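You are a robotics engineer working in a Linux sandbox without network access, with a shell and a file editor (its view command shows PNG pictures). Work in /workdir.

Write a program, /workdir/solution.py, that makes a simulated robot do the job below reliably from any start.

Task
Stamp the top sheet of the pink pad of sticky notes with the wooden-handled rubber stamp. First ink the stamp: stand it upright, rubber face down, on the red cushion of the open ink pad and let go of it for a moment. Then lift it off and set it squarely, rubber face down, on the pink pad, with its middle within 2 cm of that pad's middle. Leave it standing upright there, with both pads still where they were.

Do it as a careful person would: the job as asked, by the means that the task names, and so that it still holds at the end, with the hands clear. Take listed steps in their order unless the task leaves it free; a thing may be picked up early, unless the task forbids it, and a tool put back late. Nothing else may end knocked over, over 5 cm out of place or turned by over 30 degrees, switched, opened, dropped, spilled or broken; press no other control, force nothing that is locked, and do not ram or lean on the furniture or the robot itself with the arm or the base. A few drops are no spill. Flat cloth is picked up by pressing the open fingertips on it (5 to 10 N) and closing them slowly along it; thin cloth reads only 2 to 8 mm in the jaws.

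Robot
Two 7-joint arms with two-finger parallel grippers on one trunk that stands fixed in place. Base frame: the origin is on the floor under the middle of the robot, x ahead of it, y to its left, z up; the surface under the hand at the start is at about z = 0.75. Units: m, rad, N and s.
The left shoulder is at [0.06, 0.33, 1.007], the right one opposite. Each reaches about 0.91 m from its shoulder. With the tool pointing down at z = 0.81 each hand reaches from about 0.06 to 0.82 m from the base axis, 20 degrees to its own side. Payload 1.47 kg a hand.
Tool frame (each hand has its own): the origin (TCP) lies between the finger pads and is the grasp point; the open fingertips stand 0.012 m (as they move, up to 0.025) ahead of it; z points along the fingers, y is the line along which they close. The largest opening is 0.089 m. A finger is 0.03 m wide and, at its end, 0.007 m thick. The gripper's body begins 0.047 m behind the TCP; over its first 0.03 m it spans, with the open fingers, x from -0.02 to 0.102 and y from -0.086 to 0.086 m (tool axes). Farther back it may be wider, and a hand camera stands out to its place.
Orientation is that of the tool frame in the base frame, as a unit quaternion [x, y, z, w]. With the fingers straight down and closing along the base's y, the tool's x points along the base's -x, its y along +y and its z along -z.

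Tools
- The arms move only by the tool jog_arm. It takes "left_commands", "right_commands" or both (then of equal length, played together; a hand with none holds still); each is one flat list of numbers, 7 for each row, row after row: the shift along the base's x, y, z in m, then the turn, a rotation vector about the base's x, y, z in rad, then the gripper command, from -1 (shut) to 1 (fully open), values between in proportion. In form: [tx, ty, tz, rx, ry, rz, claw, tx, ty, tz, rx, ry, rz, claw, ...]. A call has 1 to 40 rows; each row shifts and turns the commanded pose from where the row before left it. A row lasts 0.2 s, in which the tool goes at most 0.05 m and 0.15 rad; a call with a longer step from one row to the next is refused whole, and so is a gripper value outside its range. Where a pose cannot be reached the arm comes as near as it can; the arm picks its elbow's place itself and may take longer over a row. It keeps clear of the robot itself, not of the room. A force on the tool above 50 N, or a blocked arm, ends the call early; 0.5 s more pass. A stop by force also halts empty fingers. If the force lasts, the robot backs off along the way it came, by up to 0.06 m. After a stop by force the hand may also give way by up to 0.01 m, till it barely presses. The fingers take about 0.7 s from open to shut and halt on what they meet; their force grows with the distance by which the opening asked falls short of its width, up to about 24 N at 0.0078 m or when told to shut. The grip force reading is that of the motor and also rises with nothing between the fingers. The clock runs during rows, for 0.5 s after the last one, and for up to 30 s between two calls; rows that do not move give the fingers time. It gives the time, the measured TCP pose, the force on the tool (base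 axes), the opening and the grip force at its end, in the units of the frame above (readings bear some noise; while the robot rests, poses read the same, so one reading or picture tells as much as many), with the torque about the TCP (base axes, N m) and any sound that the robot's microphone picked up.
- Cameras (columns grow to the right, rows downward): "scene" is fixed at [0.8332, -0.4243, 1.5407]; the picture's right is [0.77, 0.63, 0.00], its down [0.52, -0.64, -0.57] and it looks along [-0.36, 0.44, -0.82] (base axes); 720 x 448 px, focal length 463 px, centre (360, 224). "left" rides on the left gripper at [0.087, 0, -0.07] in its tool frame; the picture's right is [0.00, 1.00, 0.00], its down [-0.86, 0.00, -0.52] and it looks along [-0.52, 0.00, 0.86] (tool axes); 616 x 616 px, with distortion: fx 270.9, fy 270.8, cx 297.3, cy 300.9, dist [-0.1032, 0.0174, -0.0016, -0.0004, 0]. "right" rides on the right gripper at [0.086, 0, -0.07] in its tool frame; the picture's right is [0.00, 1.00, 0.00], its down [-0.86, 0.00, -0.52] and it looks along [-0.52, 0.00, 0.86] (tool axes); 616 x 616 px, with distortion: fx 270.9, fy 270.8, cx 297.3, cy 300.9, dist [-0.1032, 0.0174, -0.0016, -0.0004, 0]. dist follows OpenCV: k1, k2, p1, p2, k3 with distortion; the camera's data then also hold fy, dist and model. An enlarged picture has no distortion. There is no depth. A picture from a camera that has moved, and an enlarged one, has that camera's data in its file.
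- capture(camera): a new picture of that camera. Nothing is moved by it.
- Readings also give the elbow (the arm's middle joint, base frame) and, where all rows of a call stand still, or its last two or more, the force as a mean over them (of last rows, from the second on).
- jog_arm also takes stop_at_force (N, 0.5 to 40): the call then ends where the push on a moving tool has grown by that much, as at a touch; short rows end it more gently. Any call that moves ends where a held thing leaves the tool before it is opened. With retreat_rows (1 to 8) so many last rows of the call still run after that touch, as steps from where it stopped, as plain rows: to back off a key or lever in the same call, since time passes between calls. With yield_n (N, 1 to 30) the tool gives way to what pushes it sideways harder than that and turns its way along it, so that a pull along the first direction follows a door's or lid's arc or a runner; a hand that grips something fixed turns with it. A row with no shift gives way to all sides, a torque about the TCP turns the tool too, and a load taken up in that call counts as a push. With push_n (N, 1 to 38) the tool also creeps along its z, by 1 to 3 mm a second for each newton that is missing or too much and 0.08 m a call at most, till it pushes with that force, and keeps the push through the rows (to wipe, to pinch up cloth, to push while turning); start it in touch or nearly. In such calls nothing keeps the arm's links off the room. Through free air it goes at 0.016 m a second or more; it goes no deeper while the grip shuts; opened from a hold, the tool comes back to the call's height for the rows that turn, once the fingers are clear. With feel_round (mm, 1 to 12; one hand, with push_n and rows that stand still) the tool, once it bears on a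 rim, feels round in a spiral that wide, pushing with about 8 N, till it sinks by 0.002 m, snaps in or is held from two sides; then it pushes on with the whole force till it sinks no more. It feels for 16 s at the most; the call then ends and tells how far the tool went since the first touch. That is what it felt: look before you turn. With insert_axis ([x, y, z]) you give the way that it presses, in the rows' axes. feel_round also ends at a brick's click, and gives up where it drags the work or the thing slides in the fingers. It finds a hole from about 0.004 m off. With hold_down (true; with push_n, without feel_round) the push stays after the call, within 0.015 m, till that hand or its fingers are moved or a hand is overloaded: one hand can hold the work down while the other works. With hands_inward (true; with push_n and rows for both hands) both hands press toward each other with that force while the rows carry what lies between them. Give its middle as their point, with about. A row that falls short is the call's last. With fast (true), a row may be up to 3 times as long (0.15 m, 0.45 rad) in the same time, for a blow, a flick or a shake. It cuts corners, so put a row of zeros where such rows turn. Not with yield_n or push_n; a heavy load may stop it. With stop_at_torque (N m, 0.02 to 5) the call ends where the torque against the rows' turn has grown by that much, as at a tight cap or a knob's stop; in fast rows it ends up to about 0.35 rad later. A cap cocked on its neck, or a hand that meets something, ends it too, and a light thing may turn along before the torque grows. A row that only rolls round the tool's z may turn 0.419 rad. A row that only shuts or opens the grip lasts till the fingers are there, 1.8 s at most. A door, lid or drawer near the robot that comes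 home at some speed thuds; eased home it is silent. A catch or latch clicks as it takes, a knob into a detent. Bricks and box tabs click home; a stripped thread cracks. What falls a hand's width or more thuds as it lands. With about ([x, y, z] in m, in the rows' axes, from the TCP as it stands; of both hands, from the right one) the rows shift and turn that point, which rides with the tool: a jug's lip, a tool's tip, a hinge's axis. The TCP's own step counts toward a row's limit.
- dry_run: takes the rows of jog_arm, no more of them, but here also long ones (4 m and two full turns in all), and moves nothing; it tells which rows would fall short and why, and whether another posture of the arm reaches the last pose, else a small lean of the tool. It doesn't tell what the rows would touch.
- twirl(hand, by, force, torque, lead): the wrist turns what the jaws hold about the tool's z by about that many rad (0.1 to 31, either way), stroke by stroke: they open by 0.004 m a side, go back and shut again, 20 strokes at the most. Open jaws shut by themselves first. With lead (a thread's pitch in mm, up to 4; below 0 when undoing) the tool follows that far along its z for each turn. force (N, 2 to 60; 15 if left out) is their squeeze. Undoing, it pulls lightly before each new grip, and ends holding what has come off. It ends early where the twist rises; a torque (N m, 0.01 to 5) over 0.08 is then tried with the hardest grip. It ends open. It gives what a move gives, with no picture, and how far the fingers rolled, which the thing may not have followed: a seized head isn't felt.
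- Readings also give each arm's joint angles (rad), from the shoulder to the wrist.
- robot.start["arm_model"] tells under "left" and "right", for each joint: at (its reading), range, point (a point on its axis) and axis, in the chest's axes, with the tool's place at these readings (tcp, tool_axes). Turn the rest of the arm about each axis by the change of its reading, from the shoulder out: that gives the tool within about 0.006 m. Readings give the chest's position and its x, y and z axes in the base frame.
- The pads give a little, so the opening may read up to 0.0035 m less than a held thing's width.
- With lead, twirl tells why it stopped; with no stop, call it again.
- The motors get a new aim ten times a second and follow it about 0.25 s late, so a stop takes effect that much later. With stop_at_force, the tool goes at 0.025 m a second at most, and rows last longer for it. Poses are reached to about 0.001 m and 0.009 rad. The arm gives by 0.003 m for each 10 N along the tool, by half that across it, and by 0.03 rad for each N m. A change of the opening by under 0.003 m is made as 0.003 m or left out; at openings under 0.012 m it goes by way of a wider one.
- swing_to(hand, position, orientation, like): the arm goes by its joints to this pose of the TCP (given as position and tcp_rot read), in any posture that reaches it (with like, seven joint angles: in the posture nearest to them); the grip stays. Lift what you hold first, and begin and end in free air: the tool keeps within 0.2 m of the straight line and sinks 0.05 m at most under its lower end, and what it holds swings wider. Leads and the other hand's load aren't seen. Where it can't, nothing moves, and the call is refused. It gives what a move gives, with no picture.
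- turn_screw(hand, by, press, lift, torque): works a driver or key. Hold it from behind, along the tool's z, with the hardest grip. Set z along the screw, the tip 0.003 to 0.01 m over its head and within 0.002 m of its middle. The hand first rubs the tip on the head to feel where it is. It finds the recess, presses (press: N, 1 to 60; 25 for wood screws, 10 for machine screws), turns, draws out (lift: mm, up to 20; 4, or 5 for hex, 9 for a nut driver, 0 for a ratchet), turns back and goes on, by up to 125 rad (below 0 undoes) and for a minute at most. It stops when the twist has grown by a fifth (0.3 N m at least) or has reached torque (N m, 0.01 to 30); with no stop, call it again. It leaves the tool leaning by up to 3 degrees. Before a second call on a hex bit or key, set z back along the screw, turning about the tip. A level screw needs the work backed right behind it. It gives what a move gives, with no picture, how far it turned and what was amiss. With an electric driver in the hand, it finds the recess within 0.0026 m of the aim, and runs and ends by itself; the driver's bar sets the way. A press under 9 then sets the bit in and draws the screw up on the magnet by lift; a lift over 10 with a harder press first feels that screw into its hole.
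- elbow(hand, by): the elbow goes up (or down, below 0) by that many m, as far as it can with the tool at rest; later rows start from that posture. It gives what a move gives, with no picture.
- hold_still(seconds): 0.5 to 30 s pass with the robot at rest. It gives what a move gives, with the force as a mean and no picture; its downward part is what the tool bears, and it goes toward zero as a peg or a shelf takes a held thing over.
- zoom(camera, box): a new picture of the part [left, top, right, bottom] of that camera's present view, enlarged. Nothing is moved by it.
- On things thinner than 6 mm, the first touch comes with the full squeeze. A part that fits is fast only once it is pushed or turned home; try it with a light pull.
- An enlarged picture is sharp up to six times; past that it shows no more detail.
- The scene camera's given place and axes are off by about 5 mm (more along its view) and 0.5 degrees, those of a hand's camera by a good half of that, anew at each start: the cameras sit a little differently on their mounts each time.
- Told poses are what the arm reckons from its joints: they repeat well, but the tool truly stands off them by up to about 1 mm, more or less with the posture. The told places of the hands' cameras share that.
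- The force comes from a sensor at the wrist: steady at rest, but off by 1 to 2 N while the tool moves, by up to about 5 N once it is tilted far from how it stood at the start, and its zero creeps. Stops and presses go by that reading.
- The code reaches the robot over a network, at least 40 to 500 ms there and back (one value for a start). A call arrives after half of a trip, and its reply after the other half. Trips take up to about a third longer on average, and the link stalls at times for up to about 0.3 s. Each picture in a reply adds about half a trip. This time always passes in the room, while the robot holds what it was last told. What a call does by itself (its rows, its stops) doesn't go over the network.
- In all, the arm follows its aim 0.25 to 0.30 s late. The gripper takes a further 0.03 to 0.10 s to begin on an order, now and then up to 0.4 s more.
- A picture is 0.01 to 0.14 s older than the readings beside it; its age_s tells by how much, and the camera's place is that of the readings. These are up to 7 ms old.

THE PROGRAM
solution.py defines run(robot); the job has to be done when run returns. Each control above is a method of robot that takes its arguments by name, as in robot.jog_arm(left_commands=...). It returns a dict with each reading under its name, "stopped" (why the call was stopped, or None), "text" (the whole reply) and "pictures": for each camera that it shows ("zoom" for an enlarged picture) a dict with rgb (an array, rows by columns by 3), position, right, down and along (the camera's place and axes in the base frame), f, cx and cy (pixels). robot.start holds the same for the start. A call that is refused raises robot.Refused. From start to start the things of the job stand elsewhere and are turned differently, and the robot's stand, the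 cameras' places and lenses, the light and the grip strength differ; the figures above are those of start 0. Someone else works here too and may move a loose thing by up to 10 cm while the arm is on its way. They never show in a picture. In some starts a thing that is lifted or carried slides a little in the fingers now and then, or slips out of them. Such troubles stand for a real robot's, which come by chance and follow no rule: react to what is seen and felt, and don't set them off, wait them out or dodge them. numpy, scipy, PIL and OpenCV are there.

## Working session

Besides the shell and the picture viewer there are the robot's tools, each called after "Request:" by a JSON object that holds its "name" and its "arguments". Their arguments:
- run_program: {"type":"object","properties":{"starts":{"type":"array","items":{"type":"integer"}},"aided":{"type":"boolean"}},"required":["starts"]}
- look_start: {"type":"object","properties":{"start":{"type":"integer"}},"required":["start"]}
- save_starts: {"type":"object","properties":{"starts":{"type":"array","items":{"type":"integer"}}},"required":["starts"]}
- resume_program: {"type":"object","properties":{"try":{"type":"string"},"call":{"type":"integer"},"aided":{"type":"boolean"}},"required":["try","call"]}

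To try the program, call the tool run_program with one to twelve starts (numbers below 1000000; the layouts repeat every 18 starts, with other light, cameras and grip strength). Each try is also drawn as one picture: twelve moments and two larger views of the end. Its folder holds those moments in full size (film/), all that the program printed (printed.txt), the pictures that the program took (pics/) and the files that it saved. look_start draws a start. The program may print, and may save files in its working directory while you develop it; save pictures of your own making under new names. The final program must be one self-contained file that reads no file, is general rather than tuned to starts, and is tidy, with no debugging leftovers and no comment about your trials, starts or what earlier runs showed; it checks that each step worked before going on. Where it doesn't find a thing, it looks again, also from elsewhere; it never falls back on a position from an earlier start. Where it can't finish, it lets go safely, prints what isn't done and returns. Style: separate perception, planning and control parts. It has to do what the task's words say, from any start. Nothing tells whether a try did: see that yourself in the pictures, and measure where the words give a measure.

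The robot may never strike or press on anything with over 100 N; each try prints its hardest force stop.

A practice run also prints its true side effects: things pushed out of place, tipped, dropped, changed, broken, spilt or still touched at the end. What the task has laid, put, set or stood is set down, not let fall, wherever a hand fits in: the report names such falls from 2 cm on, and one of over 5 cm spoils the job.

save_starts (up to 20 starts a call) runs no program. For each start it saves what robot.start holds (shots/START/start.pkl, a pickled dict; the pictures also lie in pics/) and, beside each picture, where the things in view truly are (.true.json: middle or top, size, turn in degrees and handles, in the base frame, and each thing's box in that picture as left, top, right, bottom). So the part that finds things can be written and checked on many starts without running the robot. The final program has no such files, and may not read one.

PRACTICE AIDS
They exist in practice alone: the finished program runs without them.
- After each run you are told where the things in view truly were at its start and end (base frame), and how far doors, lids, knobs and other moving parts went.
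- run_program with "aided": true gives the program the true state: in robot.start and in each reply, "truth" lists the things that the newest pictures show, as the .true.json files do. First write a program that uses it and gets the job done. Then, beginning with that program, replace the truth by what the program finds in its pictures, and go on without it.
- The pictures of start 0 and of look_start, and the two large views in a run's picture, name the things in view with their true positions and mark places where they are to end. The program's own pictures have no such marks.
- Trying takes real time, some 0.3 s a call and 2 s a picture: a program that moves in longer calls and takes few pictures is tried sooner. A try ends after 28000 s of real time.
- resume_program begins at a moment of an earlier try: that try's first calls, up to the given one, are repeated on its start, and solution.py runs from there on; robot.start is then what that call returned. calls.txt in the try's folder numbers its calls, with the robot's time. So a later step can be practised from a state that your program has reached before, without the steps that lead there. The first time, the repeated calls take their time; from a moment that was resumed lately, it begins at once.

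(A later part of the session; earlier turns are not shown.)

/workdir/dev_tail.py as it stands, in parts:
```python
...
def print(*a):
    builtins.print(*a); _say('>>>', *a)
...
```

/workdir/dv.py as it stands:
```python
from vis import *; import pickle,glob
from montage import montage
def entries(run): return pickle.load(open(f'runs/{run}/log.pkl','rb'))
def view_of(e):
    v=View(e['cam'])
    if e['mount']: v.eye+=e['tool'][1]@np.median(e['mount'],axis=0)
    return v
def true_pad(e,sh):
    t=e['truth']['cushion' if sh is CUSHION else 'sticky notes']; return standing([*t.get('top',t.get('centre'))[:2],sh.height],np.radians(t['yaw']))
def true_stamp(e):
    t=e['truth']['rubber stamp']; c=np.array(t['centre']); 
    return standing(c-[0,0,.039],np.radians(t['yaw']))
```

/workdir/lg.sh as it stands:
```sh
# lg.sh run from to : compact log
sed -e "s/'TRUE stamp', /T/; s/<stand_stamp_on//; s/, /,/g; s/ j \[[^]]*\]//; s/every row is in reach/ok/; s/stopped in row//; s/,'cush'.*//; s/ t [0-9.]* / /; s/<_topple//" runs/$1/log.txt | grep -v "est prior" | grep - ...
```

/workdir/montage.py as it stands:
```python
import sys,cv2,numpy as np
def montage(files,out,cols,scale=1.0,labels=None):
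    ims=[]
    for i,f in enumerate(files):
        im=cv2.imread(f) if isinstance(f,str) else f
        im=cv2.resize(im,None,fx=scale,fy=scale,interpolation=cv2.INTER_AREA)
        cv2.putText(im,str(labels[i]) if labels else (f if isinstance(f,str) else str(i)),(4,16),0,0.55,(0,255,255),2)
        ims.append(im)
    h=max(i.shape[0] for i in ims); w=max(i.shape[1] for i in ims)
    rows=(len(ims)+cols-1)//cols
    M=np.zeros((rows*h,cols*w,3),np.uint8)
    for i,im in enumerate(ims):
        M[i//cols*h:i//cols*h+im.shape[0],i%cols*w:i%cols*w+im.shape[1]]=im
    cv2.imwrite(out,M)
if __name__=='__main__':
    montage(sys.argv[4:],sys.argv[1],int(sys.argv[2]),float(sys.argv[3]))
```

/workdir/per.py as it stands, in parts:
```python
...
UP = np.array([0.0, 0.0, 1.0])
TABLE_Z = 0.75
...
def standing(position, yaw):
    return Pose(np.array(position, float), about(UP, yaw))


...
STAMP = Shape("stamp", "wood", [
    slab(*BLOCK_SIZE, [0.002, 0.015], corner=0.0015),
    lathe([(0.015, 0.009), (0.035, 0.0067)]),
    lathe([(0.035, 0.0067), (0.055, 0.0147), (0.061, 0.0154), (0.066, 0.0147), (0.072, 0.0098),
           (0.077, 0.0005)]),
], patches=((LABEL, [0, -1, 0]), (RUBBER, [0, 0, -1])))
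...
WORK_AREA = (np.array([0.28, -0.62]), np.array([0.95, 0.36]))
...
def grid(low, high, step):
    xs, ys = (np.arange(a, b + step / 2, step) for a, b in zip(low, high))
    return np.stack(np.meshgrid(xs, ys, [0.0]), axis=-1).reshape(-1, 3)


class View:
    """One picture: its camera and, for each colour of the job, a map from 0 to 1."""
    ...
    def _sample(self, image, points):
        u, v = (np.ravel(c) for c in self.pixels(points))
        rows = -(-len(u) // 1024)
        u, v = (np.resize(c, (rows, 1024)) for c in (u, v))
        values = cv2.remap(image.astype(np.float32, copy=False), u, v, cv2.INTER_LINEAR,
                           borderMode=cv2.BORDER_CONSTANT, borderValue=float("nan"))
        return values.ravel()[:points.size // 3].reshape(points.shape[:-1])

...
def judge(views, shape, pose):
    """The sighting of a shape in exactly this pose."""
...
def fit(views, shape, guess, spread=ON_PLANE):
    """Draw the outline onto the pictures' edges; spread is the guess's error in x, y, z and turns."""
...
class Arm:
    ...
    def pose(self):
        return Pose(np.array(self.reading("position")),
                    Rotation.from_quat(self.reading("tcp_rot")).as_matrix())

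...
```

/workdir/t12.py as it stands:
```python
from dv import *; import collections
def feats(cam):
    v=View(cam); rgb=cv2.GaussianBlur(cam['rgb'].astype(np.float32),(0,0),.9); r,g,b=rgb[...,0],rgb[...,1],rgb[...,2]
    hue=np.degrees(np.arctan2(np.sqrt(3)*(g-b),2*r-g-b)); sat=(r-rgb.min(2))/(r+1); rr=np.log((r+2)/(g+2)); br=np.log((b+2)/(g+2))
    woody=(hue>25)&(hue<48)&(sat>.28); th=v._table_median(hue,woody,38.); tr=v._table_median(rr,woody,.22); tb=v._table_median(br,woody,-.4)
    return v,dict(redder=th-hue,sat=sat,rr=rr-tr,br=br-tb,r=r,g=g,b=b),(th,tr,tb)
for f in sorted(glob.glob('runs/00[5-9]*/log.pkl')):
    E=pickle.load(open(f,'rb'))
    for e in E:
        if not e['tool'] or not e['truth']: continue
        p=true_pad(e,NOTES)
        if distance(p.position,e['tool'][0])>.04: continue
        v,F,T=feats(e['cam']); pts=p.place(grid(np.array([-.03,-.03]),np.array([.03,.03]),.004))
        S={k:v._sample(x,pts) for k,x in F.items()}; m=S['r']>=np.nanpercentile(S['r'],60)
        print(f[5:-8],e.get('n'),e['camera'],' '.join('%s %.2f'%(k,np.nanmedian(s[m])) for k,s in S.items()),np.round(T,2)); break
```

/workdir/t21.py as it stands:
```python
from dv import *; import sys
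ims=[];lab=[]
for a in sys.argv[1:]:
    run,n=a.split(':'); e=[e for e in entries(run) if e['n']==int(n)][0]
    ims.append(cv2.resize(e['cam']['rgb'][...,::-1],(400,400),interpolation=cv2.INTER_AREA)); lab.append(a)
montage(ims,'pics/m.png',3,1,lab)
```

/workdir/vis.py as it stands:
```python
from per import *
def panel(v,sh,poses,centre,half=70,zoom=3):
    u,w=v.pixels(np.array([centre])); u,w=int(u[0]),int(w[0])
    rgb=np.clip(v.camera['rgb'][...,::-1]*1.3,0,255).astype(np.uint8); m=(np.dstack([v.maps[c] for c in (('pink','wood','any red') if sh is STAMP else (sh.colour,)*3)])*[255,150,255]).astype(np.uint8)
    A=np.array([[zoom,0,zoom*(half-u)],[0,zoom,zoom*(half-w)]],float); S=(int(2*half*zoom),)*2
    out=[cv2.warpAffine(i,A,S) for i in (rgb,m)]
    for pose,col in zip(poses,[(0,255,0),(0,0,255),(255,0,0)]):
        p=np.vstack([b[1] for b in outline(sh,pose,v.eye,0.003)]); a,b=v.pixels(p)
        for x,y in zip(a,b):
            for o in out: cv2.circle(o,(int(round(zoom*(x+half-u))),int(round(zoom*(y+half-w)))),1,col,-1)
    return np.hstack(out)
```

```bash
cd /workdir; sh lg.sh 020_start241 1 900 | sed -n '/LAID/,$p' | sed -n '1,62p'; sh lg.sh 020_start239 1 900 | sed -n '/LAID/,$p' | sed -n '14,62p';  sh lg.sh 020_start238 1 900 | sed -n '/LAID/,$p' | sed -n '20,48p'
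```

```text
=========== LAID
>>> Trying again: laid
16 swing r inspect [0.276,0.143,0.971] open 0.0889 0.0 F [-0.5,0.0,0.2] 
17 jog_a r inspect [0.276,0.144,0.9] open 0.0889 0.0 F [-0.4,0.3,0.2] 
18 capture right inspect (T[0.358,0.145,0.766],-115.0,89,[0.378,0.135,0.766]
      est locate1 ink cushion [0.433,0.134,0.764] yaw 91 tilt 0 ERR [0,2,0] 1 score 0.88/0.70
      est none pink pad
19 jog_a r inspect [0.378,0.082,0.899] open 0.0889 0.1 F [-0.8,0.1,-0.2] 
20 capture right inspect (T[0.358,0.145,0.766],-115.0,89,[0.378,0.135,0.766]
      est locate1 ink cushion [0.434,0.133,0.764] yaw 90 tilt 0 ERR [1,1,0] 0 score 0.92/0.79
      est none pink pad
      est resting stamp [0.323,0.163,0.765] yaw 51 tilt 86 ERR [0,2,2] -14 knob err [0,3,4] true tilt 89 score 0.53
21 capture scene find_room<inspect (T[0.358,0.145,0.766],-115.0,89,[0.378,0.135,0.766]
22 jog_a r choose_carry<hover_over_stamp [0.378,0.081,0.97] open 0.0889 0.1 F [-0.3,0.2,-0.4] 
23 swing r choose_carry<hover_over_stamp [0.326,0.152,0.97] open 0.0889 0.0 F [0.3,0.0,0.0] 
      plan right w60 crowded 1  heading -20 lean 0->0 wind 1.73->0.56 slack 0.164 0.174 cost 0.96
25 jog_a r hover_over_stamp<pick_up [0.33,0.16,0.867] open 0.0889 0.0 F [0.1,0.3,0.5] 
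26 capture right hover_over_stamp<pick_up (T[0.358,0.145,0.766],-115.0,89,[0.378,0.135,0.766]
      est locate1 stamp [0.321,0.162,0.765] yaw 51 tilt 86 ERR [-2,1,2] -14 score 0.49/0.47
      plan right w60 crowded 1  heading -20 lean 0->0 wind 1.72->0.56 slack 0.166 0.174 cost 0.80
28 jog_a r pick_up [0.328,0.158,0.865] open 0.0889 0.1 F [0.2,0.1,0.2] 
29 jog_a r pick_up [0.329,0.16,0.792] open 0.0889 0.1 F [-0.1,-0.2,0.9] STOP  17 (right hand): the force on the tool changed by as much as was asked; 
>>> Trying again: the fingers met something on their way to the stamp
30 jog_a r free_hand [0.328,0.159,0.97] open 0.0889 0.2 F [0.3,0.1,-0.4] 
31 swing r inspect [0.274,0.142,0.97] open 0.0889 0.0 F [-0.1,0.2,0.1] 
32 jog_a r inspect [0.274,0.143,0.9] open 0.0889 0.0 F [-0.3,0.1,0.2] 
33 capture right inspect (T[0.341,0.111,0.766],-115.0,89,[0.36,0.102,0.766]
      est locate1 ink cushion [0.432,0.134,0.764] yaw 90 tilt 0 ERR [-1,2,0] 0 score 0.91/0.79
      est none pink pad
34 jog_a r inspect [0.376,0.08,0.899] open 0.0889 0.1 F [-0.6,0.3,-0.4] 
35 capture right inspect (T[0.341,0.111,0.766],-115.0,89,[0.36,0.102,0.766]
      est locate1 ink cushion [0.433,0.133,0.764] yaw 90 tilt 0 ERR [0,1,0] 0 score 0.94/0.80
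      est none pink pad
      est resting stamp [0.306,0.129,0.766] yaw -175 tilt 89 ERR [0,2,1] -60 knob err [1,3,1] true tilt 89 score 0.55
36 capture scene find_room<inspect (T[0.341,0.111,0.766],-115.0,89,[0.36,0.102,0.766]
37 jog_a r choose_carry<hover_over_stamp [0.377,0.079,0.97] open 0.0889 0.1 F [0.0,0.2,-0.7] 
38 swing r choose_carry<hover_over_stamp [0.37,0.1,0.97] open 0.0889 0.1 F [0.1,0.0,-0.1] 
      plan right w31 crowded 0  heading -30 lean -65->24 wind 1.67->2.28 slack 0.112 0.212 cost 0.85
40 jog_a r hover_over_stamp<pick_up [0.433,0.064,0.812] open 0.0889 0.1 F [1.5,2.1,1.0] 
41 capture right hover_over_stamp<pick_up (T[0.341,0.111,0.766],-115.0,89,[0.36,0.102,0.766]
      est locate1 stamp [0.321,0.037,0.766] yaw -150 tilt 89 ERR [19,-74,1] -35 score 0.31/0.32
>>> Trying again: the stamp is not where it was seen
42 jog_a r free_hand [0.434,0.063,0.969] open 0.0889 0.1 F [1.5,2.0,0.0] 
43 swing r inspect [0.289,0.056,0.97] open 0.0889 0.1 F [0.0,0.1,0.0] 
44 jog_a r inspect [0.29,0.056,0.9] open 0.0889 0.1 F [0.3,-0.2,0.3] 
45 capture right inspect (T[0.341,0.111,0.766],-115.0,89,[0.36,0.102,0.766]
      est locate1 ink cushion [0.432,0.137,0.764] yaw 90 tilt 0 ERR [-1,5,0] -0 score 0.65/0.65
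      est none pink pad
46 jog_a r inspect [0.383,-0.019,0.9] open 0.0889 0.1 F [0.0,-0.3,-0.3] 
47 capture right inspect (T[0.341,0.111,0.766],-115.0,89,[0.36,0.102,0.766]
      est locate1 ink cushion [0.432,0.135,0.764] yaw 90 tilt 0 ERR [-1,3,0] -0 score 0.65/0.65
      est none pink pad
      est resting stamp [0.304,0.131,0.766] yaw 163 tilt 90 ERR [-1,4,0] -82 knob err [0,4,0] true tilt 89 score 0.62
48 capture scene find_room<inspect (T[0.341,0.111,0.766],-115.0,89,[0.36,0.102,0.766]
49 jog_a r choose_carry<hover_over_stamp [0.383,-0.019,0.97] open 0.0889 0.1 F [-0.2,-0.3,-0.1] 
50 swing r choose_carry<hover_over_stamp [0.368,0.101,0.97] open 0.0889 0.0 F [0.2,0.1,-0.2] 
      plan right w31 crowded 0  heading -30 lean -65->25 wind 1.67->2.20 slack 0.112 0.205 cost 0.87
52 jog_a r hover_over_stamp<pick_up [0.432,0.065,0.81] open 0.0889 0.1 F [1.6,1.6,0.1] 
53 capture right hover_over_stamp<pick_up (T[0.341,0.111,0.766],-115.0,89,[0.36,0.102,0.766]
      est none stamp
>>> Trying again: the stamp is not where it was seen
54 jog_a r free_hand [0.431,0.064,0.97] open 0.0889 0.0 F [1.7,2.0,-0.3] 
43 jog_a r choose_carry<hover_over_stamp [0.631,-0.095,0.969] open 0.0889 0.0 F [-0.3,-0.6,0.0] 
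44 swing r choose_carry<hover_over_stamp [0.541,-0.063,0.97] open 0.0889 0.1 F [0.1,-0.8,-0.3] 
      plan right w60 crowded 1  heading -40 lean 10->10 wind 1.94->0.54 slack 0.051 0.088 cost 1.29
46 jog_a r hover_over_stamp<pick_up [0.65,0.012,0.865] open 0.0889 0.1 F [0.0,-0.5,-0.1] 
47 capture right hover_over_stamp<pick_up (T[0.683,-0.017,0.774],-136.0,74,[0.698,-0.032,0.781]
      est locate1 stamp [0.658,0.009,0.764] yaw -139 tilt 74 ERR [1,-1,1] -3 score 0.72/0.72
      plan right w60 crowded 1  heading -40 lean 10->10 wind 1.93->0.54 slack 0.050 0.087 cost 1.19
49 jog_a r pick_up [0.65,0.014,0.864] open 0.0889 0.0 F [-0.1,-0.4,-0.1] 
50 jog_a r pick_up [0.662,0.006,0.785] open 0.0889 0.1 F [0.0,-0.6,-0.1] 
51 capture right stamp_at_fingers<pick_up (T[0.683,-0.017,0.774],-136.0,74,[0.698,-0.032,0.781]
52 jog_a r pick_up [0.662,0.006,0.786] open 0.0632 28.0 F [0.1,-0.2,0.0] 
53 jog_a r pick_up [0.661,0.006,0.86] open 0.0632 27.5 F [0.3,-0.4,-0.4] 
54 jog_a r carry_over<put_aside [0.626,-0.134,0.86] open 0.0632 27.5 F [0.2,-0.5,-0.6] 
55 jog_a r put_aside [0.627,-0.133,0.786] open 0.0632 27.7 F [0.0,-0.5,0.4] STOP  18 (right hand): the force on the tool changed by as much as was ask
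56 jog_a r put_aside [0.627,-0.133,0.786] open 0.0632 27.8 F [0.5,-1.3,2.9] 
57 jog_a r let_go<put_aside [0.626,-0.133,0.784] open 0.0889 0.0 F [0.0,-0.6,-0.2] 
58 jog_a r let_go<put_aside [0.635,-0.123,0.862] open 0.0889 0.1 F [-0.3,-0.5,0.2] 
>>> Trying again: the fallen stamp needs another grip
59 jog_a r free_hand [0.634,-0.122,0.969] open 0.0889 0.0 F [0.3,-0.8,-1.3] 
60 swing r inspect [0.548,-0.112,0.97] open 0.0889 0.0 F [-0.1,-0.1,-0.1] 
61 jog_a r inspect [0.549,-0.112,0.901] open 0.0889 0.1 F [0.0,0.1,-0.2] 
62 capture right inspect (T[0.603,-0.155,0.766],135.0,89,[0.587,-0.171,0.766]
      est locate1 ink cushion [0.715,-0.07,0.764] yaw 107 tilt 0 ERR [0,-3,0] -0 score 0.92/0.79
      est locate1 pink pad [0.659,-0.434,0.76] yaw 64 tilt 0 ERR [-1,-3,0] -1 score 0.33/0.36
63 jog_a r inspect [0.584,-0.227,0.9] open 0.0889 0.0 F [-0.3,-0.6,-0.1] 
64 capture right inspect (T[0.603,-0.155,0.766],135.0,89,[0.587,-0.171,0.766]
      est locate1 ink cushion [0.716,-0.069,0.764] yaw 107 tilt 0 ERR [1,-2,0] -0 score 0.98/0.97
      est locate1 pink pad [0.659,-0.433,0.76] yaw 64 tilt 0 ERR [-1,-2,0] -1 score 0.99/1.00
      est resting stamp [0.631,-0.131,0.767] yaw -122 tilt 91 ERR [0,-3,0] -77 knob err [0,-2,0] true tilt 89 score 0.59
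65 capture scene find_room<inspect (T[0.603,-0.155,0.766],135.0,89,[0.587,-0.171,0.766]
66 jog_a r choose_carry<hover_over_stamp [0.584,-0.227,0.969] open 0.0889 0.1 F [-0.1,-0.4,-0.5] 
67 swing r choose_carry<hover_over_stamp [0.58,-0.18,0.97] open 0.0889 0.0 F [-0.2,-0.3,-0.2] 
      plan right w31 crowded 0  heading -140 lean -65->26 wind 0.42->1.23 slack 0.317 0.081 cost 0.73
69 jog_a r hover_over_stamp<pick_up [0.524,-0.227,0.81] open 0.0889 0.0 F [-0.3,-0.5,0.0] 
70 capture right hover_over_stamp<pick_up (T[0.603,-0.155,0.766],135.0,89,[0.587,-0.171,0.766]
      est locate1 stamp [0.63,-0.131,0.767] yaw -124 tilt 91 ERR [-2,-2,0] -79 score 0.73/0.73
      plan right w31 crowded 0  heading -140 lean -65->26 wind 0.41->1.23 slack 0.319 0.073 cost 0.67
72 jog_a r pick_up [0.522,-0.225,0.81] open 0.0889 0.1 F [-0.3,0.2,0.0] 
73 jog_a r pick_up [0.522,-0.225,0.81] open 0.0519 0.0 F [-0.3,0.0,0.1] 
74 jog_a r pick_up [0.579,-0.178,0.782] open 0.0519 0.1 F [-0.3,0.0,0.0] STOP  22 (right hand): the force on the tool changed by as much as was asked;
>>> Trying again: the fingers met something on their way to the stamp
75 jog_a r free_hand [0.578,-0.178,0.971] open 0.0519 0.0 F [-0.2,-0.2,0.1] 
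76 jog_a r free_hand [0.578,-0.178,0.97] open 0.0889 0.0 F [-0.2,0.1,0.3] 
77 swing r inspect [0.543,-0.11,0.97] open 0.0889 0.0 F [-0.1,-0.3,0.1] 
78 jog_a r inspect [0.542,-0.109,0.899] open 0.0889 0.1 F [-0.1,0.0,0.2] 
79 capture right inspect (T[0.603,-0.155,0.766],135.0,89,[0.587,-0.171,0.766]
      est locate1 ink cushion [0.717,-0.07,0.764] yaw 107 tilt 0 ERR [2,-3,0] -0 score 0.63/0.50
      est none pink pad
80 jog_a r inspect [0.581,-0.223,0.9] open 0.0889 0.1 F [0.0,-0.4,0.2] 
      plan right w31 crowded 0  heading -60 lean -65->33 wind 1.55->2.35 slack 0.136 0.283 cost 0.82
49 jog_a r pick_up [0.551,-0.118,0.808] open 0.0887 0.1 F [0.0,0.3,-0.2] 
50 jog_a r pick_up [0.552,-0.117,0.809] open 0.0521 0.0 F [0.0,0.2,0.0] 
51 jog_a r pick_up [0.514,-0.054,0.776] open 0.0521 0.1 F [0.0,0.2,0.0] 
52 capture right stamp_at_fingers<pick_up (T[0.496,-0.028,0.769],-152.0,98,[0.507,-0.047,0.765]
53 jog_a r pick_up [0.514,-0.054,0.776] open 0.0313 28.0 F [-0.1,0.4,0.0] 
54 jog_a r pick_up [0.514,-0.054,0.866] open 0.0313 27.9 F [-0.1,0.4,-0.8] 
56 jog_a r carry_over<hover_over [0.564,-0.452,0.862] open 0.0307 26.4 F [0.0,-0.1,-1.1] 
57 capture right check_hold<hover_over (T[0.57,-0.461,0.832],-135.0,3,[0.571,-0.461,0.853]
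      est held stamp [0.569,-0.46,0.794] yaw -135 tilt 0 ERR [-1,1,1] -0
      est locate1 pink pad [0.573,-0.456,0.76] yaw 44 tilt 0 ERR [0,2,0] -0 score 0.78/0.79
58 jog_a r carry_over<hover_over [0.568,-0.448,0.864] open 0.0307 27.1 F [0.1,-0.2,-0.3] 
59 jog_a r put_on [0.567,-0.447,0.831] open 0.0307 27.0 F [0.2,0.1,0.5] STOP  9 (right hand): the force on the tool changed by as much as was asked; t
60 jog_a r put_on [0.568,-0.447,0.831] open 0.0307 27.3 F [-0.5,0.0,3.3] 
61 capture right check_hold<put_on (T[0.574,-0.457,0.8],-136.0,2,[0.575,-0.457,0.822]
      est held stamp [0.572,-0.454,0.763] yaw -134 tilt 1 ERR [-2,3,2] 2
      est locate1 pink pad [0.573,-0.456,0.76] yaw 44 tilt 0 ERR [0,2,0] -0 score 0.64/0.67
62 jog_a r let_go<put_on [0.568,-0.448,0.829] open 0.0887 0.0 F [0.2,0.1,0.4] 
63 jog_a r let_go<put_on [0.545,-0.41,0.896] open 0.0887 0.0 F [0.2,0.1,0.0] 
64 capture right check_standing (T[0.574,-0.457,0.799],-136.0,0,[0.574,-0.457,0.821]
      est locate1 pink pad [0.572,-0.456,0.76] yaw 44 tilt 0 ERR [-1,2,0] -0 score 0.65/0.69
      est locate1 stamp [0.574,-0.457,0.76] yaw 31 tilt 0 ERR [0,0,0] -13 score 0.54/0.42
>>> Trying again: the stamp does not stand in the middle of the pink pad
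65 jog_a r free_hand [0.545,-0.409,0.97] open 0.0887 0.1 F [0.2,-0.1,0.4] 
66 swing r inspect [0.552,-0.39,0.97] open 0.0887 0.1 F [0.2,0.0,0.1] 
67 jog_a r inspect [0.552,-0.39,0.902] open 0.0887 0.0 F [0.2,0.0,0.6] 
68 capture right inspect (T[0.574,-0.457,0.799],-136.0,0,[0.574,-0.457,0.821]
      est none ink cushion
      est locate1 pink pad [0.572,-0.458,0.76] yaw 44 tilt 0 ERR [-1,0,0] -0 score 0.84/0.87
```

```bash
cd /workdir; python3 t21.py 020_start241:18 020_start241:26 020_start241:33 020_start241:41 020_start239:71 020_start239:62
```

```text
Traceback (most recent call last):
  File "/workdir/t21.py", line 4, in <module>
    run,n=a.split(':'); e=[e for e in entries(run) if e['n']==int(n)][0]
                          ~~~~~~~~~~~~~~~~~~~~~~~~~~~~~~~~~~~~~~~~~~~^^^
IndexError: list index out of range
```

```bash
cd /workdir; python3 t21.py 020_start241:18 020_start241:26 020_start241:33 020_start241:41 020_start239:70 020_start238:64
```

```text
(no output)
```

View /workdir/pics/m.png

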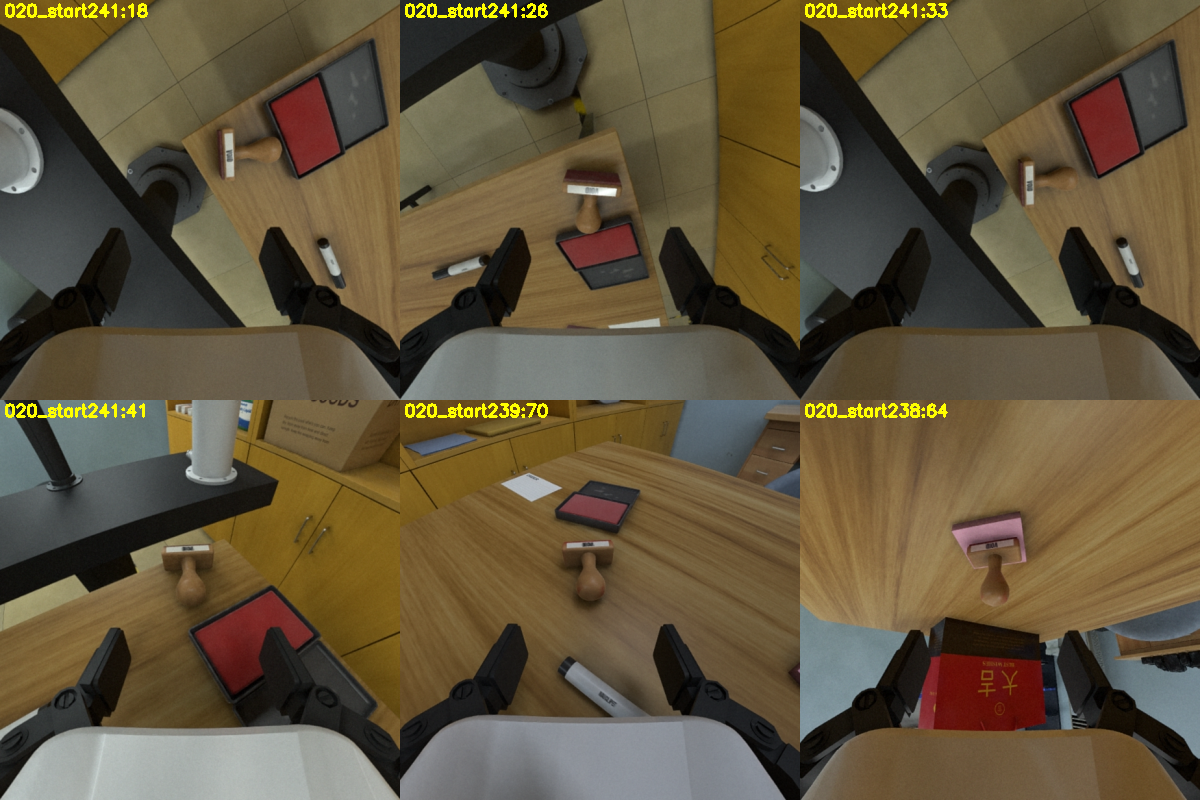

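```bash
cd /workdir; cat dv.py; cat > t23.py <<'E'
from dv import *; import sys
from per import *
ims=[];lab=[]
for a in sys.argv[1:]:
    run,n=a.split(':'); e=[e for e in entries(run) if e['n']==int(n)][0]
    v=View(e['cam'])
    ims.append(cv2.resize(e['cam']['rgb'][...,::-1],(400,400),interpolation=cv2.INTER_AREA)); lab.append(a)
    ims.append(cv2.resize(cv2.cvtColor((v.maps['wood']*255).astype(np.uint8),cv2.COLOR_GRAY2BGR),(400,400),interpolation=cv2.INTER_AREA)); lab.append('wood')
montage(ims,'pics/m.png',4,1,lab)
E
python3 t23.py 020_start241:41 020_start241:26 020_start241:18 020_start238:64
```

```text
from vis import *; import pickle,glob
from montage import montage
def entries(run): return pickle.load(open(f'runs/{run}/log.pkl','rb'))
def view_of(e):
    v=View(e['cam'])
    if e['mount']: v.eye+=e['tool'][1]@np.median(e['mount'],axis=0)
    return v
def true_pad(e,sh):
    t=e['truth']['cushion' if sh is CUSHION else 'sticky notes']; return standing([*t.get('top',t.get('centre'))[:2],sh.height],np.radians(t['yaw']))
def true_stamp(e):
    t=e['truth']['rubber stamp']; c=np.array(t['centre']); 
    return standing(c-[0,0,.039],np.radians(t['yaw']))
```

View /workdir/pics/m.png

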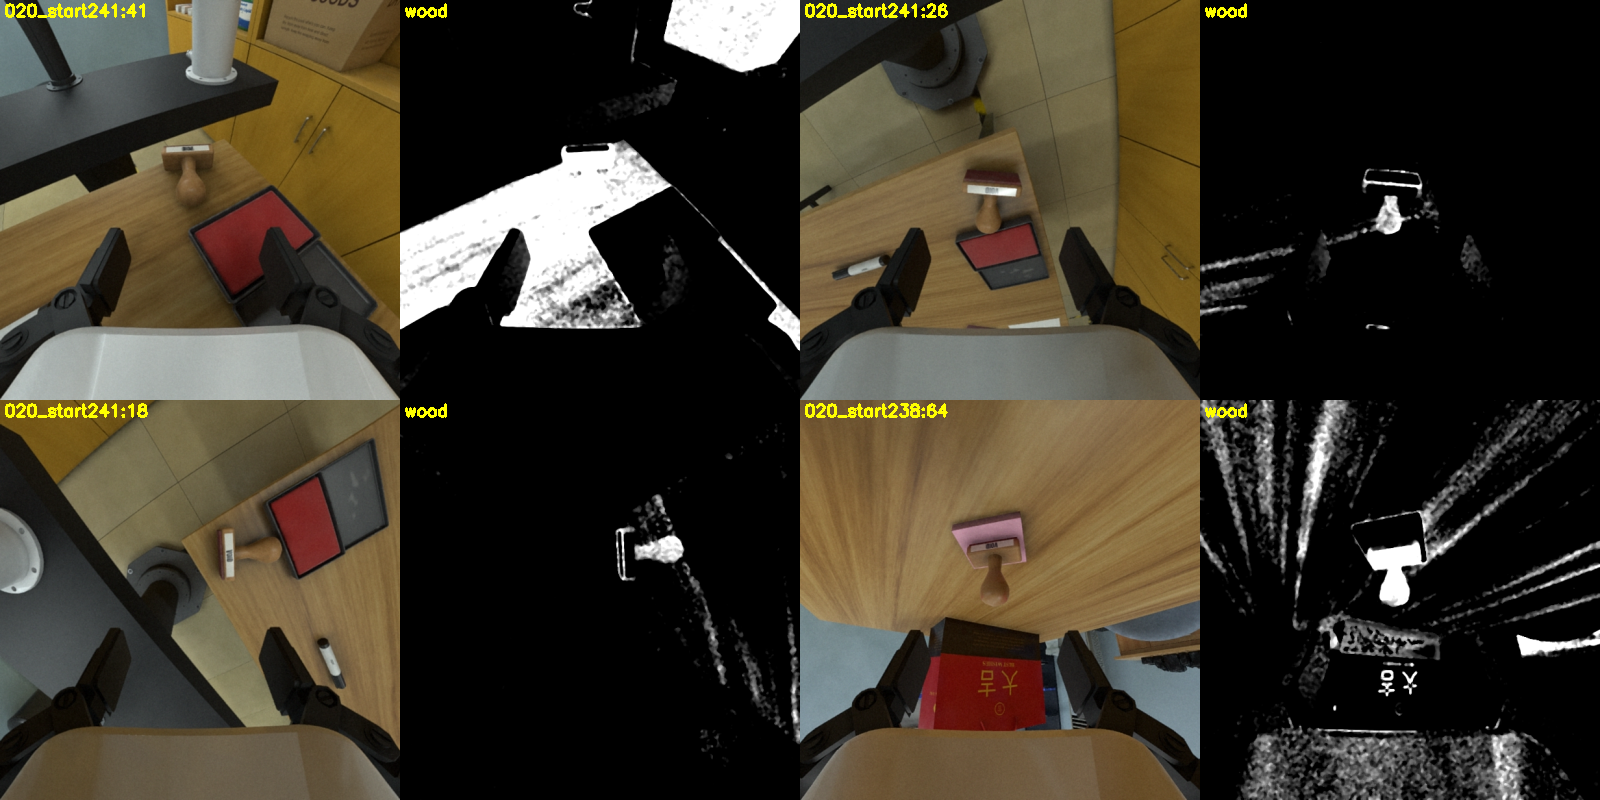

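```bash
cd /workdir; cat > t24.py <<'E'
from dv import *; import sys
from per import *
from scipy.spatial import Delaunay
from multiprocessing import Pool
def one(run):
    out=[]
    try: L=entries(run)
    except Exception: return out
    for e in L:
        if 'marker pen' not in e['truth']: continue
        v=View(e['cam'])
        rgb = cv2.GaussianBlur(e['cam']["rgb"].astype(np.float32), (0, 0), 0.9)
        r, g, b = rgb[..., 0], rgb[..., 1], rgb[..., 2]
        hue = np.degrees(np.arctan2(np.sqrt(3) * (g - b), 2 * r - g - b)); sat = (r - rgb.min(axis=2)) / (r + 1)
        rr, br = (np.log((c + 2) / (g + 2)) for c in (r, b))
        G=grid(*WORK_AREA,0.005)+TABLE_Z*UP
        H,S,RR,BR=(v._sample(im,G) for im in (hue,sat,rr,br))
        T0=L[0]['truth']
        pts=np.array([t['centre'][:2] for t in T0.values() if 0.74<t['centre'][2]<0.8])
        pts=np.vstack([pts+d for d in ([.04,0],[-.04,0],[0,.04],[0,-.04])])
        inside=Delaunay(pts).find_simplex(G[:,:2])>=0
        w=(H>25)&(H<50)&(S>0.28)
        if (w&inside).sum()<300: continue
        mix=lambda m: np.median(RR[m])+0.35*np.median(BR[m]) if m.sum()>200 else 0.22-0.35*0.53
        ref=mix(w&inside)
        core=(G[:,0]>0.33)&(G[:,0]<0.85)&(G[:,1]>-0.5)&(G[:,1]<0.18)
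        out.append((run,e['n'],e['camera'],np.median(S[w&inside]),np.median(H[w&inside]),mix(w)-ref,mix(w&(S<0.8))-ref,mix(w&core)-ref,mix(w&core&(S<0.8))-ref, pts[:,1].max()-.04,pts[:,1].min()+.04,pts[:,0].min()+.04,pts[:,0].max()-.04))
    return out
runs=[p.split('/')[1] for p in sorted(glob.glob('runs/0[12]*/log.pkl'))]
with Pool(8) as p: R=sum(p.map(one,runs),[])
A=np.array([r[3:] for r in R]); print(len(R)); np.set_printoptions(precision=3,suppress=True,linewidth=150)
print(np.percentile(A,[0,1,5,50,95,99,100],axis=0))
for k in range(2,6): print(k,[(R[i][0],R[i][1],round(A[i,k],3)) for i in np.argsort(-np.abs(A[:,k]))[:5]], (np.abs(A[:,k])>0.01).mean())
E
nproc; time python3 t24.py
```

```text
2multiprocessing.pool.RemoteTraceback: 
"""
Traceback (most recent call last):
  File "/workdir/t24.py", line 19, in one
    pts=np.array([t['centre'][:2] for t in T0.values() if 0.74<t['centre'][2]<0.8])
                                                               ~^^^^^^^^^^
KeyError: 'centre'
"""

The above exception was the direct cause of the following exception:

Traceback (most recent call last):
  File "/workdir/t24.py", line 30, in <module>
    with Pool(8) as p: R=sum(p.map(one,runs),[])
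                             ~~~~~^^^^^^^^^^
KeyError: 'centre'

real	0m2.348s
user	0m2.747s
sys	0m1.057s
```

```bash
cd /workdir; sed -i "s/pts=np.array(\[t\['centre'\]\[:2\] for t in T0.values() if 0.74<t\['centre'\]\[2\]<0.8\])/pts=np.array([c[:2] for c in (t.get('centre',t.get('top')) for t in T0.values()) if c and 0.74<c[2]<0.8])/; s/Pool(8)/Pool(2)/" t24.py; python3 -c "
from dv import *
print(entries('020_start241')[0]['truth'])"; time python3 t24.py
```

```text
{'rubber stamp': {'name': 'rubber stamp', 'centre': [0.647, 0.09, 0.789], 'size': [0.062, 0.032, 0.078], 'yaw': -85.0, 'tilt': 0, 'foot_top_z': [0.75, 0.828], 'handles': [[0.647, 0.09, 0.811]]}, 'cushion': {'name': 'ink pad', 'top': [0.432, 0.132, 0.764], 'size': [0.096, 0.058], 'yaw': -90.0}, 'sticky notes': {'name': 'sticky notes', 'centre': [0.74, -0.031, 0.755], 'size': [0.076, 0.076, 0.01], 'yaw': 143.0, 'tilt': 0, 'foot_top_z': [0.75, 0.76]}, 'marker pen': {'name': 'marker pen', 'centre': [0.408, -0.12, 0.759], 'size': [0.135, 0.02, 0.018], 'yaw': -86.0, 'tilt': 0, 'foot_top_z': [0.75, 0.768]}, 'ink pad': {'name': 'ink pad', 'centre': [0.468, 0.132, 0.758], 'size': [0.11, 0.144, 0.016], 'yaw': -90.0, 'tilt': 0, 'foot_top_z': [0.75, 0.766]}, 'order card': {'name': 'order card', 'centre': [0.768, 0.115, 0.75], 'corners': [[0.81, 0.176, 0.75], [0.735, 0.181, 0.75], [0.726, 0.054, 0.75], [0.801, 0.049, 0.75]], 'top_z': 0.75, 'own_corners': [[0.735, 0.181, 0.75], [0.726, 0.054, 0.75], [0.801, 0.049, 0.75], [0.81, 0.176, 0.75]], 'lies_open': 1.0}}
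1444
[[ 0.336 30.738 -0.222 -0.202 -0.056 -0.056  0.065 -0.458  0.372  0.668]
 [ 0.397 33.097 -0.162 -0.085 -0.025 -0.025  0.065 -0.458  0.372  0.668]
 [ 0.421 34.507 -0.029 -0.021 -0.014 -0.014  0.065 -0.458  0.372  0.668]
 [ 0.512 37.603 -0.002 -0.002 -0.    -0.     0.132 -0.279  0.515  0.757]
 [ 0.603 42.267  0.013  0.013  0.013  0.013  0.199 -0.12   0.564  0.773]
 [ 0.633 45.033  0.019  0.018  0.018  0.018  0.199 -0.12   0.565  0.82 ]
 [ 0.655 48.653  0.025  0.025  0.025  0.025  0.199 -0.12   0.565  0.82 ]]
2 [('014_start206', 30, np.float64(-0.222)), ('016_start212', 30, np.float64(-0.205)), ('014_start202', 30, np.float64(-0.201)), ('016_start217', 52, np.float64(-0.197)), ('016_start217', 30, np.float64(-0.188))] 0.2943213296398892
3 [('016_start212', 30, np.float64(-0.202)), ('014_start202', 30, np.float64(-0.179)), ('017_start223', 38, np.float64(-0.174)), ('017_start223', 34, np.float64(-0.172)), ('016_start219', 24, np.float64(-0.17))] 0.28254847645429365
4 [('016_start217', 30, np.float64(-0.056)), ('012_start11', 26, np.float64(-0.045)), ('014_start206', 30, np.float64(-0.043)), ('016_start217', 26, np.float64(-0.041)), ('012_start13', 35, np.float64(-0.04))] 0.19390581717451524
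5 [('016_start217', 30, np.float64(-0.056)), ('012_start11', 26, np.float64(-0.045)), ('014_start206', 30, np.float64(-0.041)), ('016_start217', 26, np.float64(-0.041)), ('012_start13', 35, np.float64(-0.04))] 0.19321329639889195
real	2m49.446s
user	5m15.425s
sys	0m3.155s
```

```bash
cd /workdir; python3 - <<'E'
s=open('t24.py').read()
s=s.replace("        out.append((run,","""        mid=np.array([0.59,-0.15]); d=np.abs((G[:,:2]-mid)/[0.3,0.38]).max(axis=1); d2=np.linalg.norm(G[:,:2]-mid,axis=1)
        half=lambda d,q: w&(d<=np.quantile(d[w],q))
        out.append((run,""").replace("mix(w&(S<0.8))-ref,mix(w&core)-ref,mix(w&core&(S<0.8))-ref","mix(w&core)-ref,mix(half(d2,.5))-ref,mix(half(d2,.33))-ref").replace("<300: continue","<100: continue")
s=s.replace("v=View(e['cam'])","v=View.__new__(View); p=e['cam']; v.camera=p; v.eye=np.array(p['position'],float); v.axes=np.array([p['right'],p['down'],p['along']],float)")
open('t24.py','w').write(s)
E
time python3 t24.py
```

```text
1451
[[ 0.336 30.738 -0.229 -0.056 -0.057 -0.059  0.065 -0.458  0.372  0.668]
 [ 0.397 33.099 -0.167 -0.026 -0.025 -0.023  0.065 -0.458  0.372  0.668]
 [ 0.421 34.515 -0.034 -0.014 -0.014 -0.011  0.065 -0.458  0.372  0.668]
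 [ 0.512 37.602 -0.002 -0.    -0.    -0.     0.132 -0.279  0.515  0.757]
 [ 0.603 42.262  0.013  0.013  0.012  0.012  0.199 -0.12   0.564  0.773]
 [ 0.633 45.026  0.019  0.018  0.017  0.017  0.199 -0.12   0.565  0.82 ]
 [ 0.655 48.653  0.025  0.025  0.024  0.025  0.199 -0.12   0.565  0.82 ]]
2 [('020_start236', 40, np.float64(-0.229)), ('014_start206', 30, np.float64(-0.222)), ('016_start212', 30, np.float64(-0.205)), ('014_start202', 30, np.float64(-0.201)), ('016_start217', 52, np.float64(-0.197))] 0.29772570640937285
3 [('016_start217', 30, np.float64(-0.056)), ('012_start11', 26, np.float64(-0.045)), ('014_start206', 30, np.float64(-0.043)), ('020_start236', 40, np.float64(-0.042)), ('016_start217', 26, np.float64(-0.041))] 0.1943487250172295
4 [('016_start217', 30, np.float64(-0.057)), ('012_start13', 35, np.float64(-0.053)), ('020_start236', 40, np.float64(-0.051)), ('012_start11', 26, np.float64(-0.046)), ('016_start219', 36, np.float64(-0.043))] 0.1729841488628532
5 [('016_start217', 30, np.float64(-0.059)), ('020_start236', 40, np.float64(-0.044)), ('012_start13', 35, np.float64(-0.044)), ('012_start11', 26, np.float64(-0.042)), ('010_start3', 105, np.float64(-0.041))] 0.13232253618194348
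real	1m40.615s
user	3m5.195s
sys	0m2.406s
```

```bash
cd /workdir; ls; ls shots | wc -l; grep -l "shots" t*.py; cat t15.py; cat build.sh
```

```text
__pycache__
b_percept_v1.py
brief.sh
build.sh
col.py
col2.py
col3.py
col4.py
data.py
dev_crowd.py
dev_mislead.py
dev_none.py
dev_tail.py
dev_topple.py
dv.py
ed.py
final.py
geo.py
lg.sh
montage.py
o1.txt
o2.txt
per.py
pics
proto.py
runs
shape.py
shots
solution.py
src
src_v7
src_v8
src_v9
start0
summ.py
t10.py
t11.py
t12.py
t13.py
t14.py
t15.py
t16.py
t17.py
t18.py
t19.py
t2.py
t20.py
t21.py
t22.py
t23.py
t24.py
t3.py
t4.py
t5.py
t6.py
t7.py
t8.py
t9.py
t_start.py
truth.py
vis.py
58
t13.py
t14.py
t19.py
truth.py
from dv import *; import sys,time
ims=[];lab=[]
for pat in sys.argv[2:]:
  for f in sorted(glob.glob(f'runs/{pat}/log.pkl')):
    E=[e for e in pickle.load(open(f,'rb')) if e['tag'].startswith('inspect')]
    for a,b in zip(E[::2],E[1::2]):
        V=[view_of(a),view_of(b)]; t=b['truth']['rubber stamp']; t0=time.time()
        s=resting_stamp(V,around(np.array(t['centre'])+[.03,-.02,0],.13))
        name=f[5:-8]+':%d'%a['n']
        if s is None: print(name,'NONE',t['centre'],t['tilt']); P=[]
        else:
            P=[s]; ax=unit(np.subtract(t['handles'][0],t['centre']))
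            print(name,'tilt',t['tilt'],'z',t['handles'][0][2],'knob err',((s.place(KNOB)-t['handles'][0])*1000).round().astype(int),'axis err %.0f'%np.degrees(np.arccos(min(1,ax@s.axis(2)))),'dtilt %.0f'%(np.degrees(s.tilt)-t['tilt']),'scores',[round(judge([v],STAMP,s).score,2) for v in V],'sup %.2f'%judge(V,STAMP,s).support,'%.1fs'%(time.time()-t0))
        if sys.argv[1]=='all' or s is None or judge(V,STAMP,s).score<float(sys.argv[1]):
            ims.append(np.hstack([panel(v,STAMP,P,np.array(t['centre']),75,2) for v in V])); lab.append(name)
if ims: montage(ims[:4],'pics/m.png',1,1,lab)
# build.sh [dev [extra]]
cat src/[a-e]_*.py > final.py
cp final.py per.py
cp final.py solution.py
[ "$1" = dev ] && cat dev_tail.py $2 >> solution.py
python3 -m py_compile solution.py
```

```bash
cd /workdir; cat t19.py; cat t13.py; cat truth.py | head -30; python3 - <<'E'
from dv import *
e=[e for e in entries('020_start238') if e['n']==64][0]; v=view_of(e); T=true_stamp(e)
for dy in (0,np.pi):
    p=standing(T.position,T.yaw+dy); j=judge([v],STAMP,p); f=fit([v],STAMP,p); print(np.degrees(p.yaw),j.score,j.support,'fit',np.degrees(f.pose.yaw),f.score,f.support)
for y in range(0,90,10):
    f=fit([v],STAMP,standing(T.position+[.002,-.002,0],np.radians(y))); print(y,round(np.degrees(f.pose.yaw)),round(f.score,2), end=' | ')
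print()
for y in range(180,270,10):
    f=fit([v],STAMP,standing(T.position+[.002,-.002,0],np.radians(y))); print(y,round(np.degrees(f.pose.yaw)),round(f.score,2), end=' | ')
E
```

```text
from dv import *; import sys,collections,os; from truth import *
from multiprocessing import Pool
KS=(.33,.38,.43,.48,.53)
def stats(v,p,er):
    rgb=cv2.GaussianBlur(v.camera['rgb'].astype(np.float32),(0,0),.9); m=np.zeros(rgb.shape[:2],np.uint8)
    for part in STAMP.parts:
        u,w=v.pixels(p.place(part)); cv2.fillConvexPoly(m,cv2.convexHull(np.stack([u,w],1).round().astype(np.int32)),1)
    r,g,b=rgb.transpose(2,0,1); hue=np.degrees(np.arctan2(np.sqrt(3)*(g-b),2*r-g-b)); sat=(r-rgb.min(2))/(r+1); woody=(hue>25)&(hue<50)&(sat>.28)
    ok=(hue>12)&(hue<55)&(sat>.2)&(r>30)
    ins=(cv2.erode(m,np.ones((er,er)))>0)&ok; out=(cv2.dilate(m,np.ones((6*er+1,)*2))>0)&~(cv2.dilate(m,np.ones((er+2,er+2)))>0)&ok
    if ins.sum()<30 or out.sum()<100: return None
    rr=np.log((r+2)/(g+2)); br=np.log((b+2)/(g+2)); row=[]
    for d in [-hue/140]+[rr+k*br for k in KS]:
        d=cv2.medianBlur(d.astype(np.float32),5)-v._table_median(d,woody,0); row.append([*np.percentile(d[ins],[20,50,90]),*np.percentile(d[out],[50,80])])
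    return row
def one(f):
    cv2.setNumThreads(1); out=[]; seen=collections.Counter()
    if f.isdigit():
        T=truth(f); s=start(f)
        for c in('scene','left','right'):
            v=View(s['pictures'][c]); S=search(v,STAMP,upright_rests(STAMP),*around(np.array(T['rubber stamp']['centre']),.03))
            if S and S[0].score>.15: out.append(('far '+c[0].replace('l','r'),stats(v,S[0].pose,3)))
        return out
    for e in pickle.load(open(f,'rb')):
        k=e['tag'].split('<')[0]
        if k not in('hover_over_stamp','pick_up') or e['truth']['rubber stamp']['tilt']>1 or seen[k]>=1: continue
        seen[k]+=1; v=view_of(e); out.append((k,stats(v,fit([v],STAMP,true_stamp(e)).pose,7)))
    return out
with Pool(2) as p: R=sum(p.map(one,sorted(glob.glob('runs/00[67]*/log.pkl')+os.listdir('shots'))),[])
np.set_printoptions(suppress=True,linewidth=170)
for k in sorted({r[0] for r in R}):
    r=np.array([x[1] for x in R if x[0]==k and x[1]])*1000; print(k,len(r))
    for i,n in enumerate(('hue',)+KS):
        q=r[:,i]; f=lambda x:np.percentile(x,[3,50,97]).round().astype(int)
        print('  ',n,'in20',f(q[:,0]),'in50',f(q[:,1]),'in90',f(q[:,2]),'out50',f(q[:,3]),'out80',f(q[:,4]),'gap',f(q[:,0]-q[:,4]))
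from dv import *; from truth import *; import os
exec(open('t12.py').read().split('for f in')[0])
R={}
for n in sorted(map(int,os.listdir('shots'))):
    T=truth(n); s=start(n)
    for c in ('scene','left','right'):
        v,F,tb=feats(s['pictures'][c])
        for sh,t in ((NOTES,T['sticky notes']),(CUSHION,T['cushion'])):
            p=standing([*t.get('top',t.get('centre'))[:2],sh.height],np.radians(t['yaw']))
            pts=p.place(grid(np.array([-.02,-.02]),np.array([.02,.02]),.004))
            S={k:v._sample(x,pts) for k,x in F.items()}
            if np.isnan(S['r']).any(): continue
            m=S['r']>=np.nanpercentile(S['r'],50)
            row=[np.median(S[k][m]) for k in ('redder','sat','rr','br','r')]
            if row[0]>15 and row[4]>45: R.setdefault((sh.colour,c=='scene'),[]).append(row+list(tb)+[n])
np.set_printoptions(suppress=True,linewidth=150,precision=2)
for k,r in R.items():
    r=np.array(r); print(k,len(r)); print(np.percentile(r,[0,3,50,97,100],axis=0))
r=np.array(R[('pink',True)]); print(r[np.argsort(r[:,2])[:4]]); print(r[np.argsort(-r[:,0])[:4]])
r=np.array(R[('pink',False)]); print(r[np.argsort(r[:,0])[:3]])
import json,pickle,numpy as np
def truth(n):
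    T={}
    for c in ('scene','left','right'):
        for t in json.load(open(f'shots/{n}/pics/000_{c}.true.json'))['things']:
            k=t['name']
            if k=='ink pad' and 'top' in t: k='cushion'
            T.setdefault(k,t)
    return T
def start(n): return pickle.load(open(f'shots/{n}/start.pkl','rb'))
if __name__=='__main__':
  for n in range(18):
    T=truth(n); s=start(n)
    st=T['rubber stamp'];c=T['cushion'];p=T['sticky notes']
    print(n,'stamp',st['centre'],st['size'],st['yaw'],st['handles'][0][2],'| cush',c['top'],c['size'],c['yaw'],'| notes',p['centre'],p['size'],p['yaw'])
    print('     L',s['left_position'],s['left_tcp_rot'],'R',s['right_position'],s['right_tcp_rot'],'chest',s['chest position'],'cam',s['pictures']['scene']['position'],s['pictures']['scene']['f'], [k for k in T if k not in('rubber stamp','cushion','sticky notes','ink pad','marker pen','order card')])
-136.0 0.4306071102619171 0.22875816993464052 fit -136.52242349153352 0.45005109906196594 0.40522875816993464
43.999999999999986 0.48257848620414734 0.3119266055045872 fit 44.53934410054139 0.5733758807182312 0.4909090909090909
0 3 0.45 | 10 13 0.43 | 20 13 0.43 | 30 31 0.54 | 40 44 0.57 | 50 45 0.57 | 60 55 0.56 | 70 73 0.46 | 80 82 0.48 | 
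180 -172 0.35 | 190 -167 0.31 | 200 -150 0.43 | 210 -149 0.42 | 220 -134 0.39 | 230 -126 0.46 | 240 -126 0.45 | 250 -121 0.46 | 260 -103 0.44 | 
```

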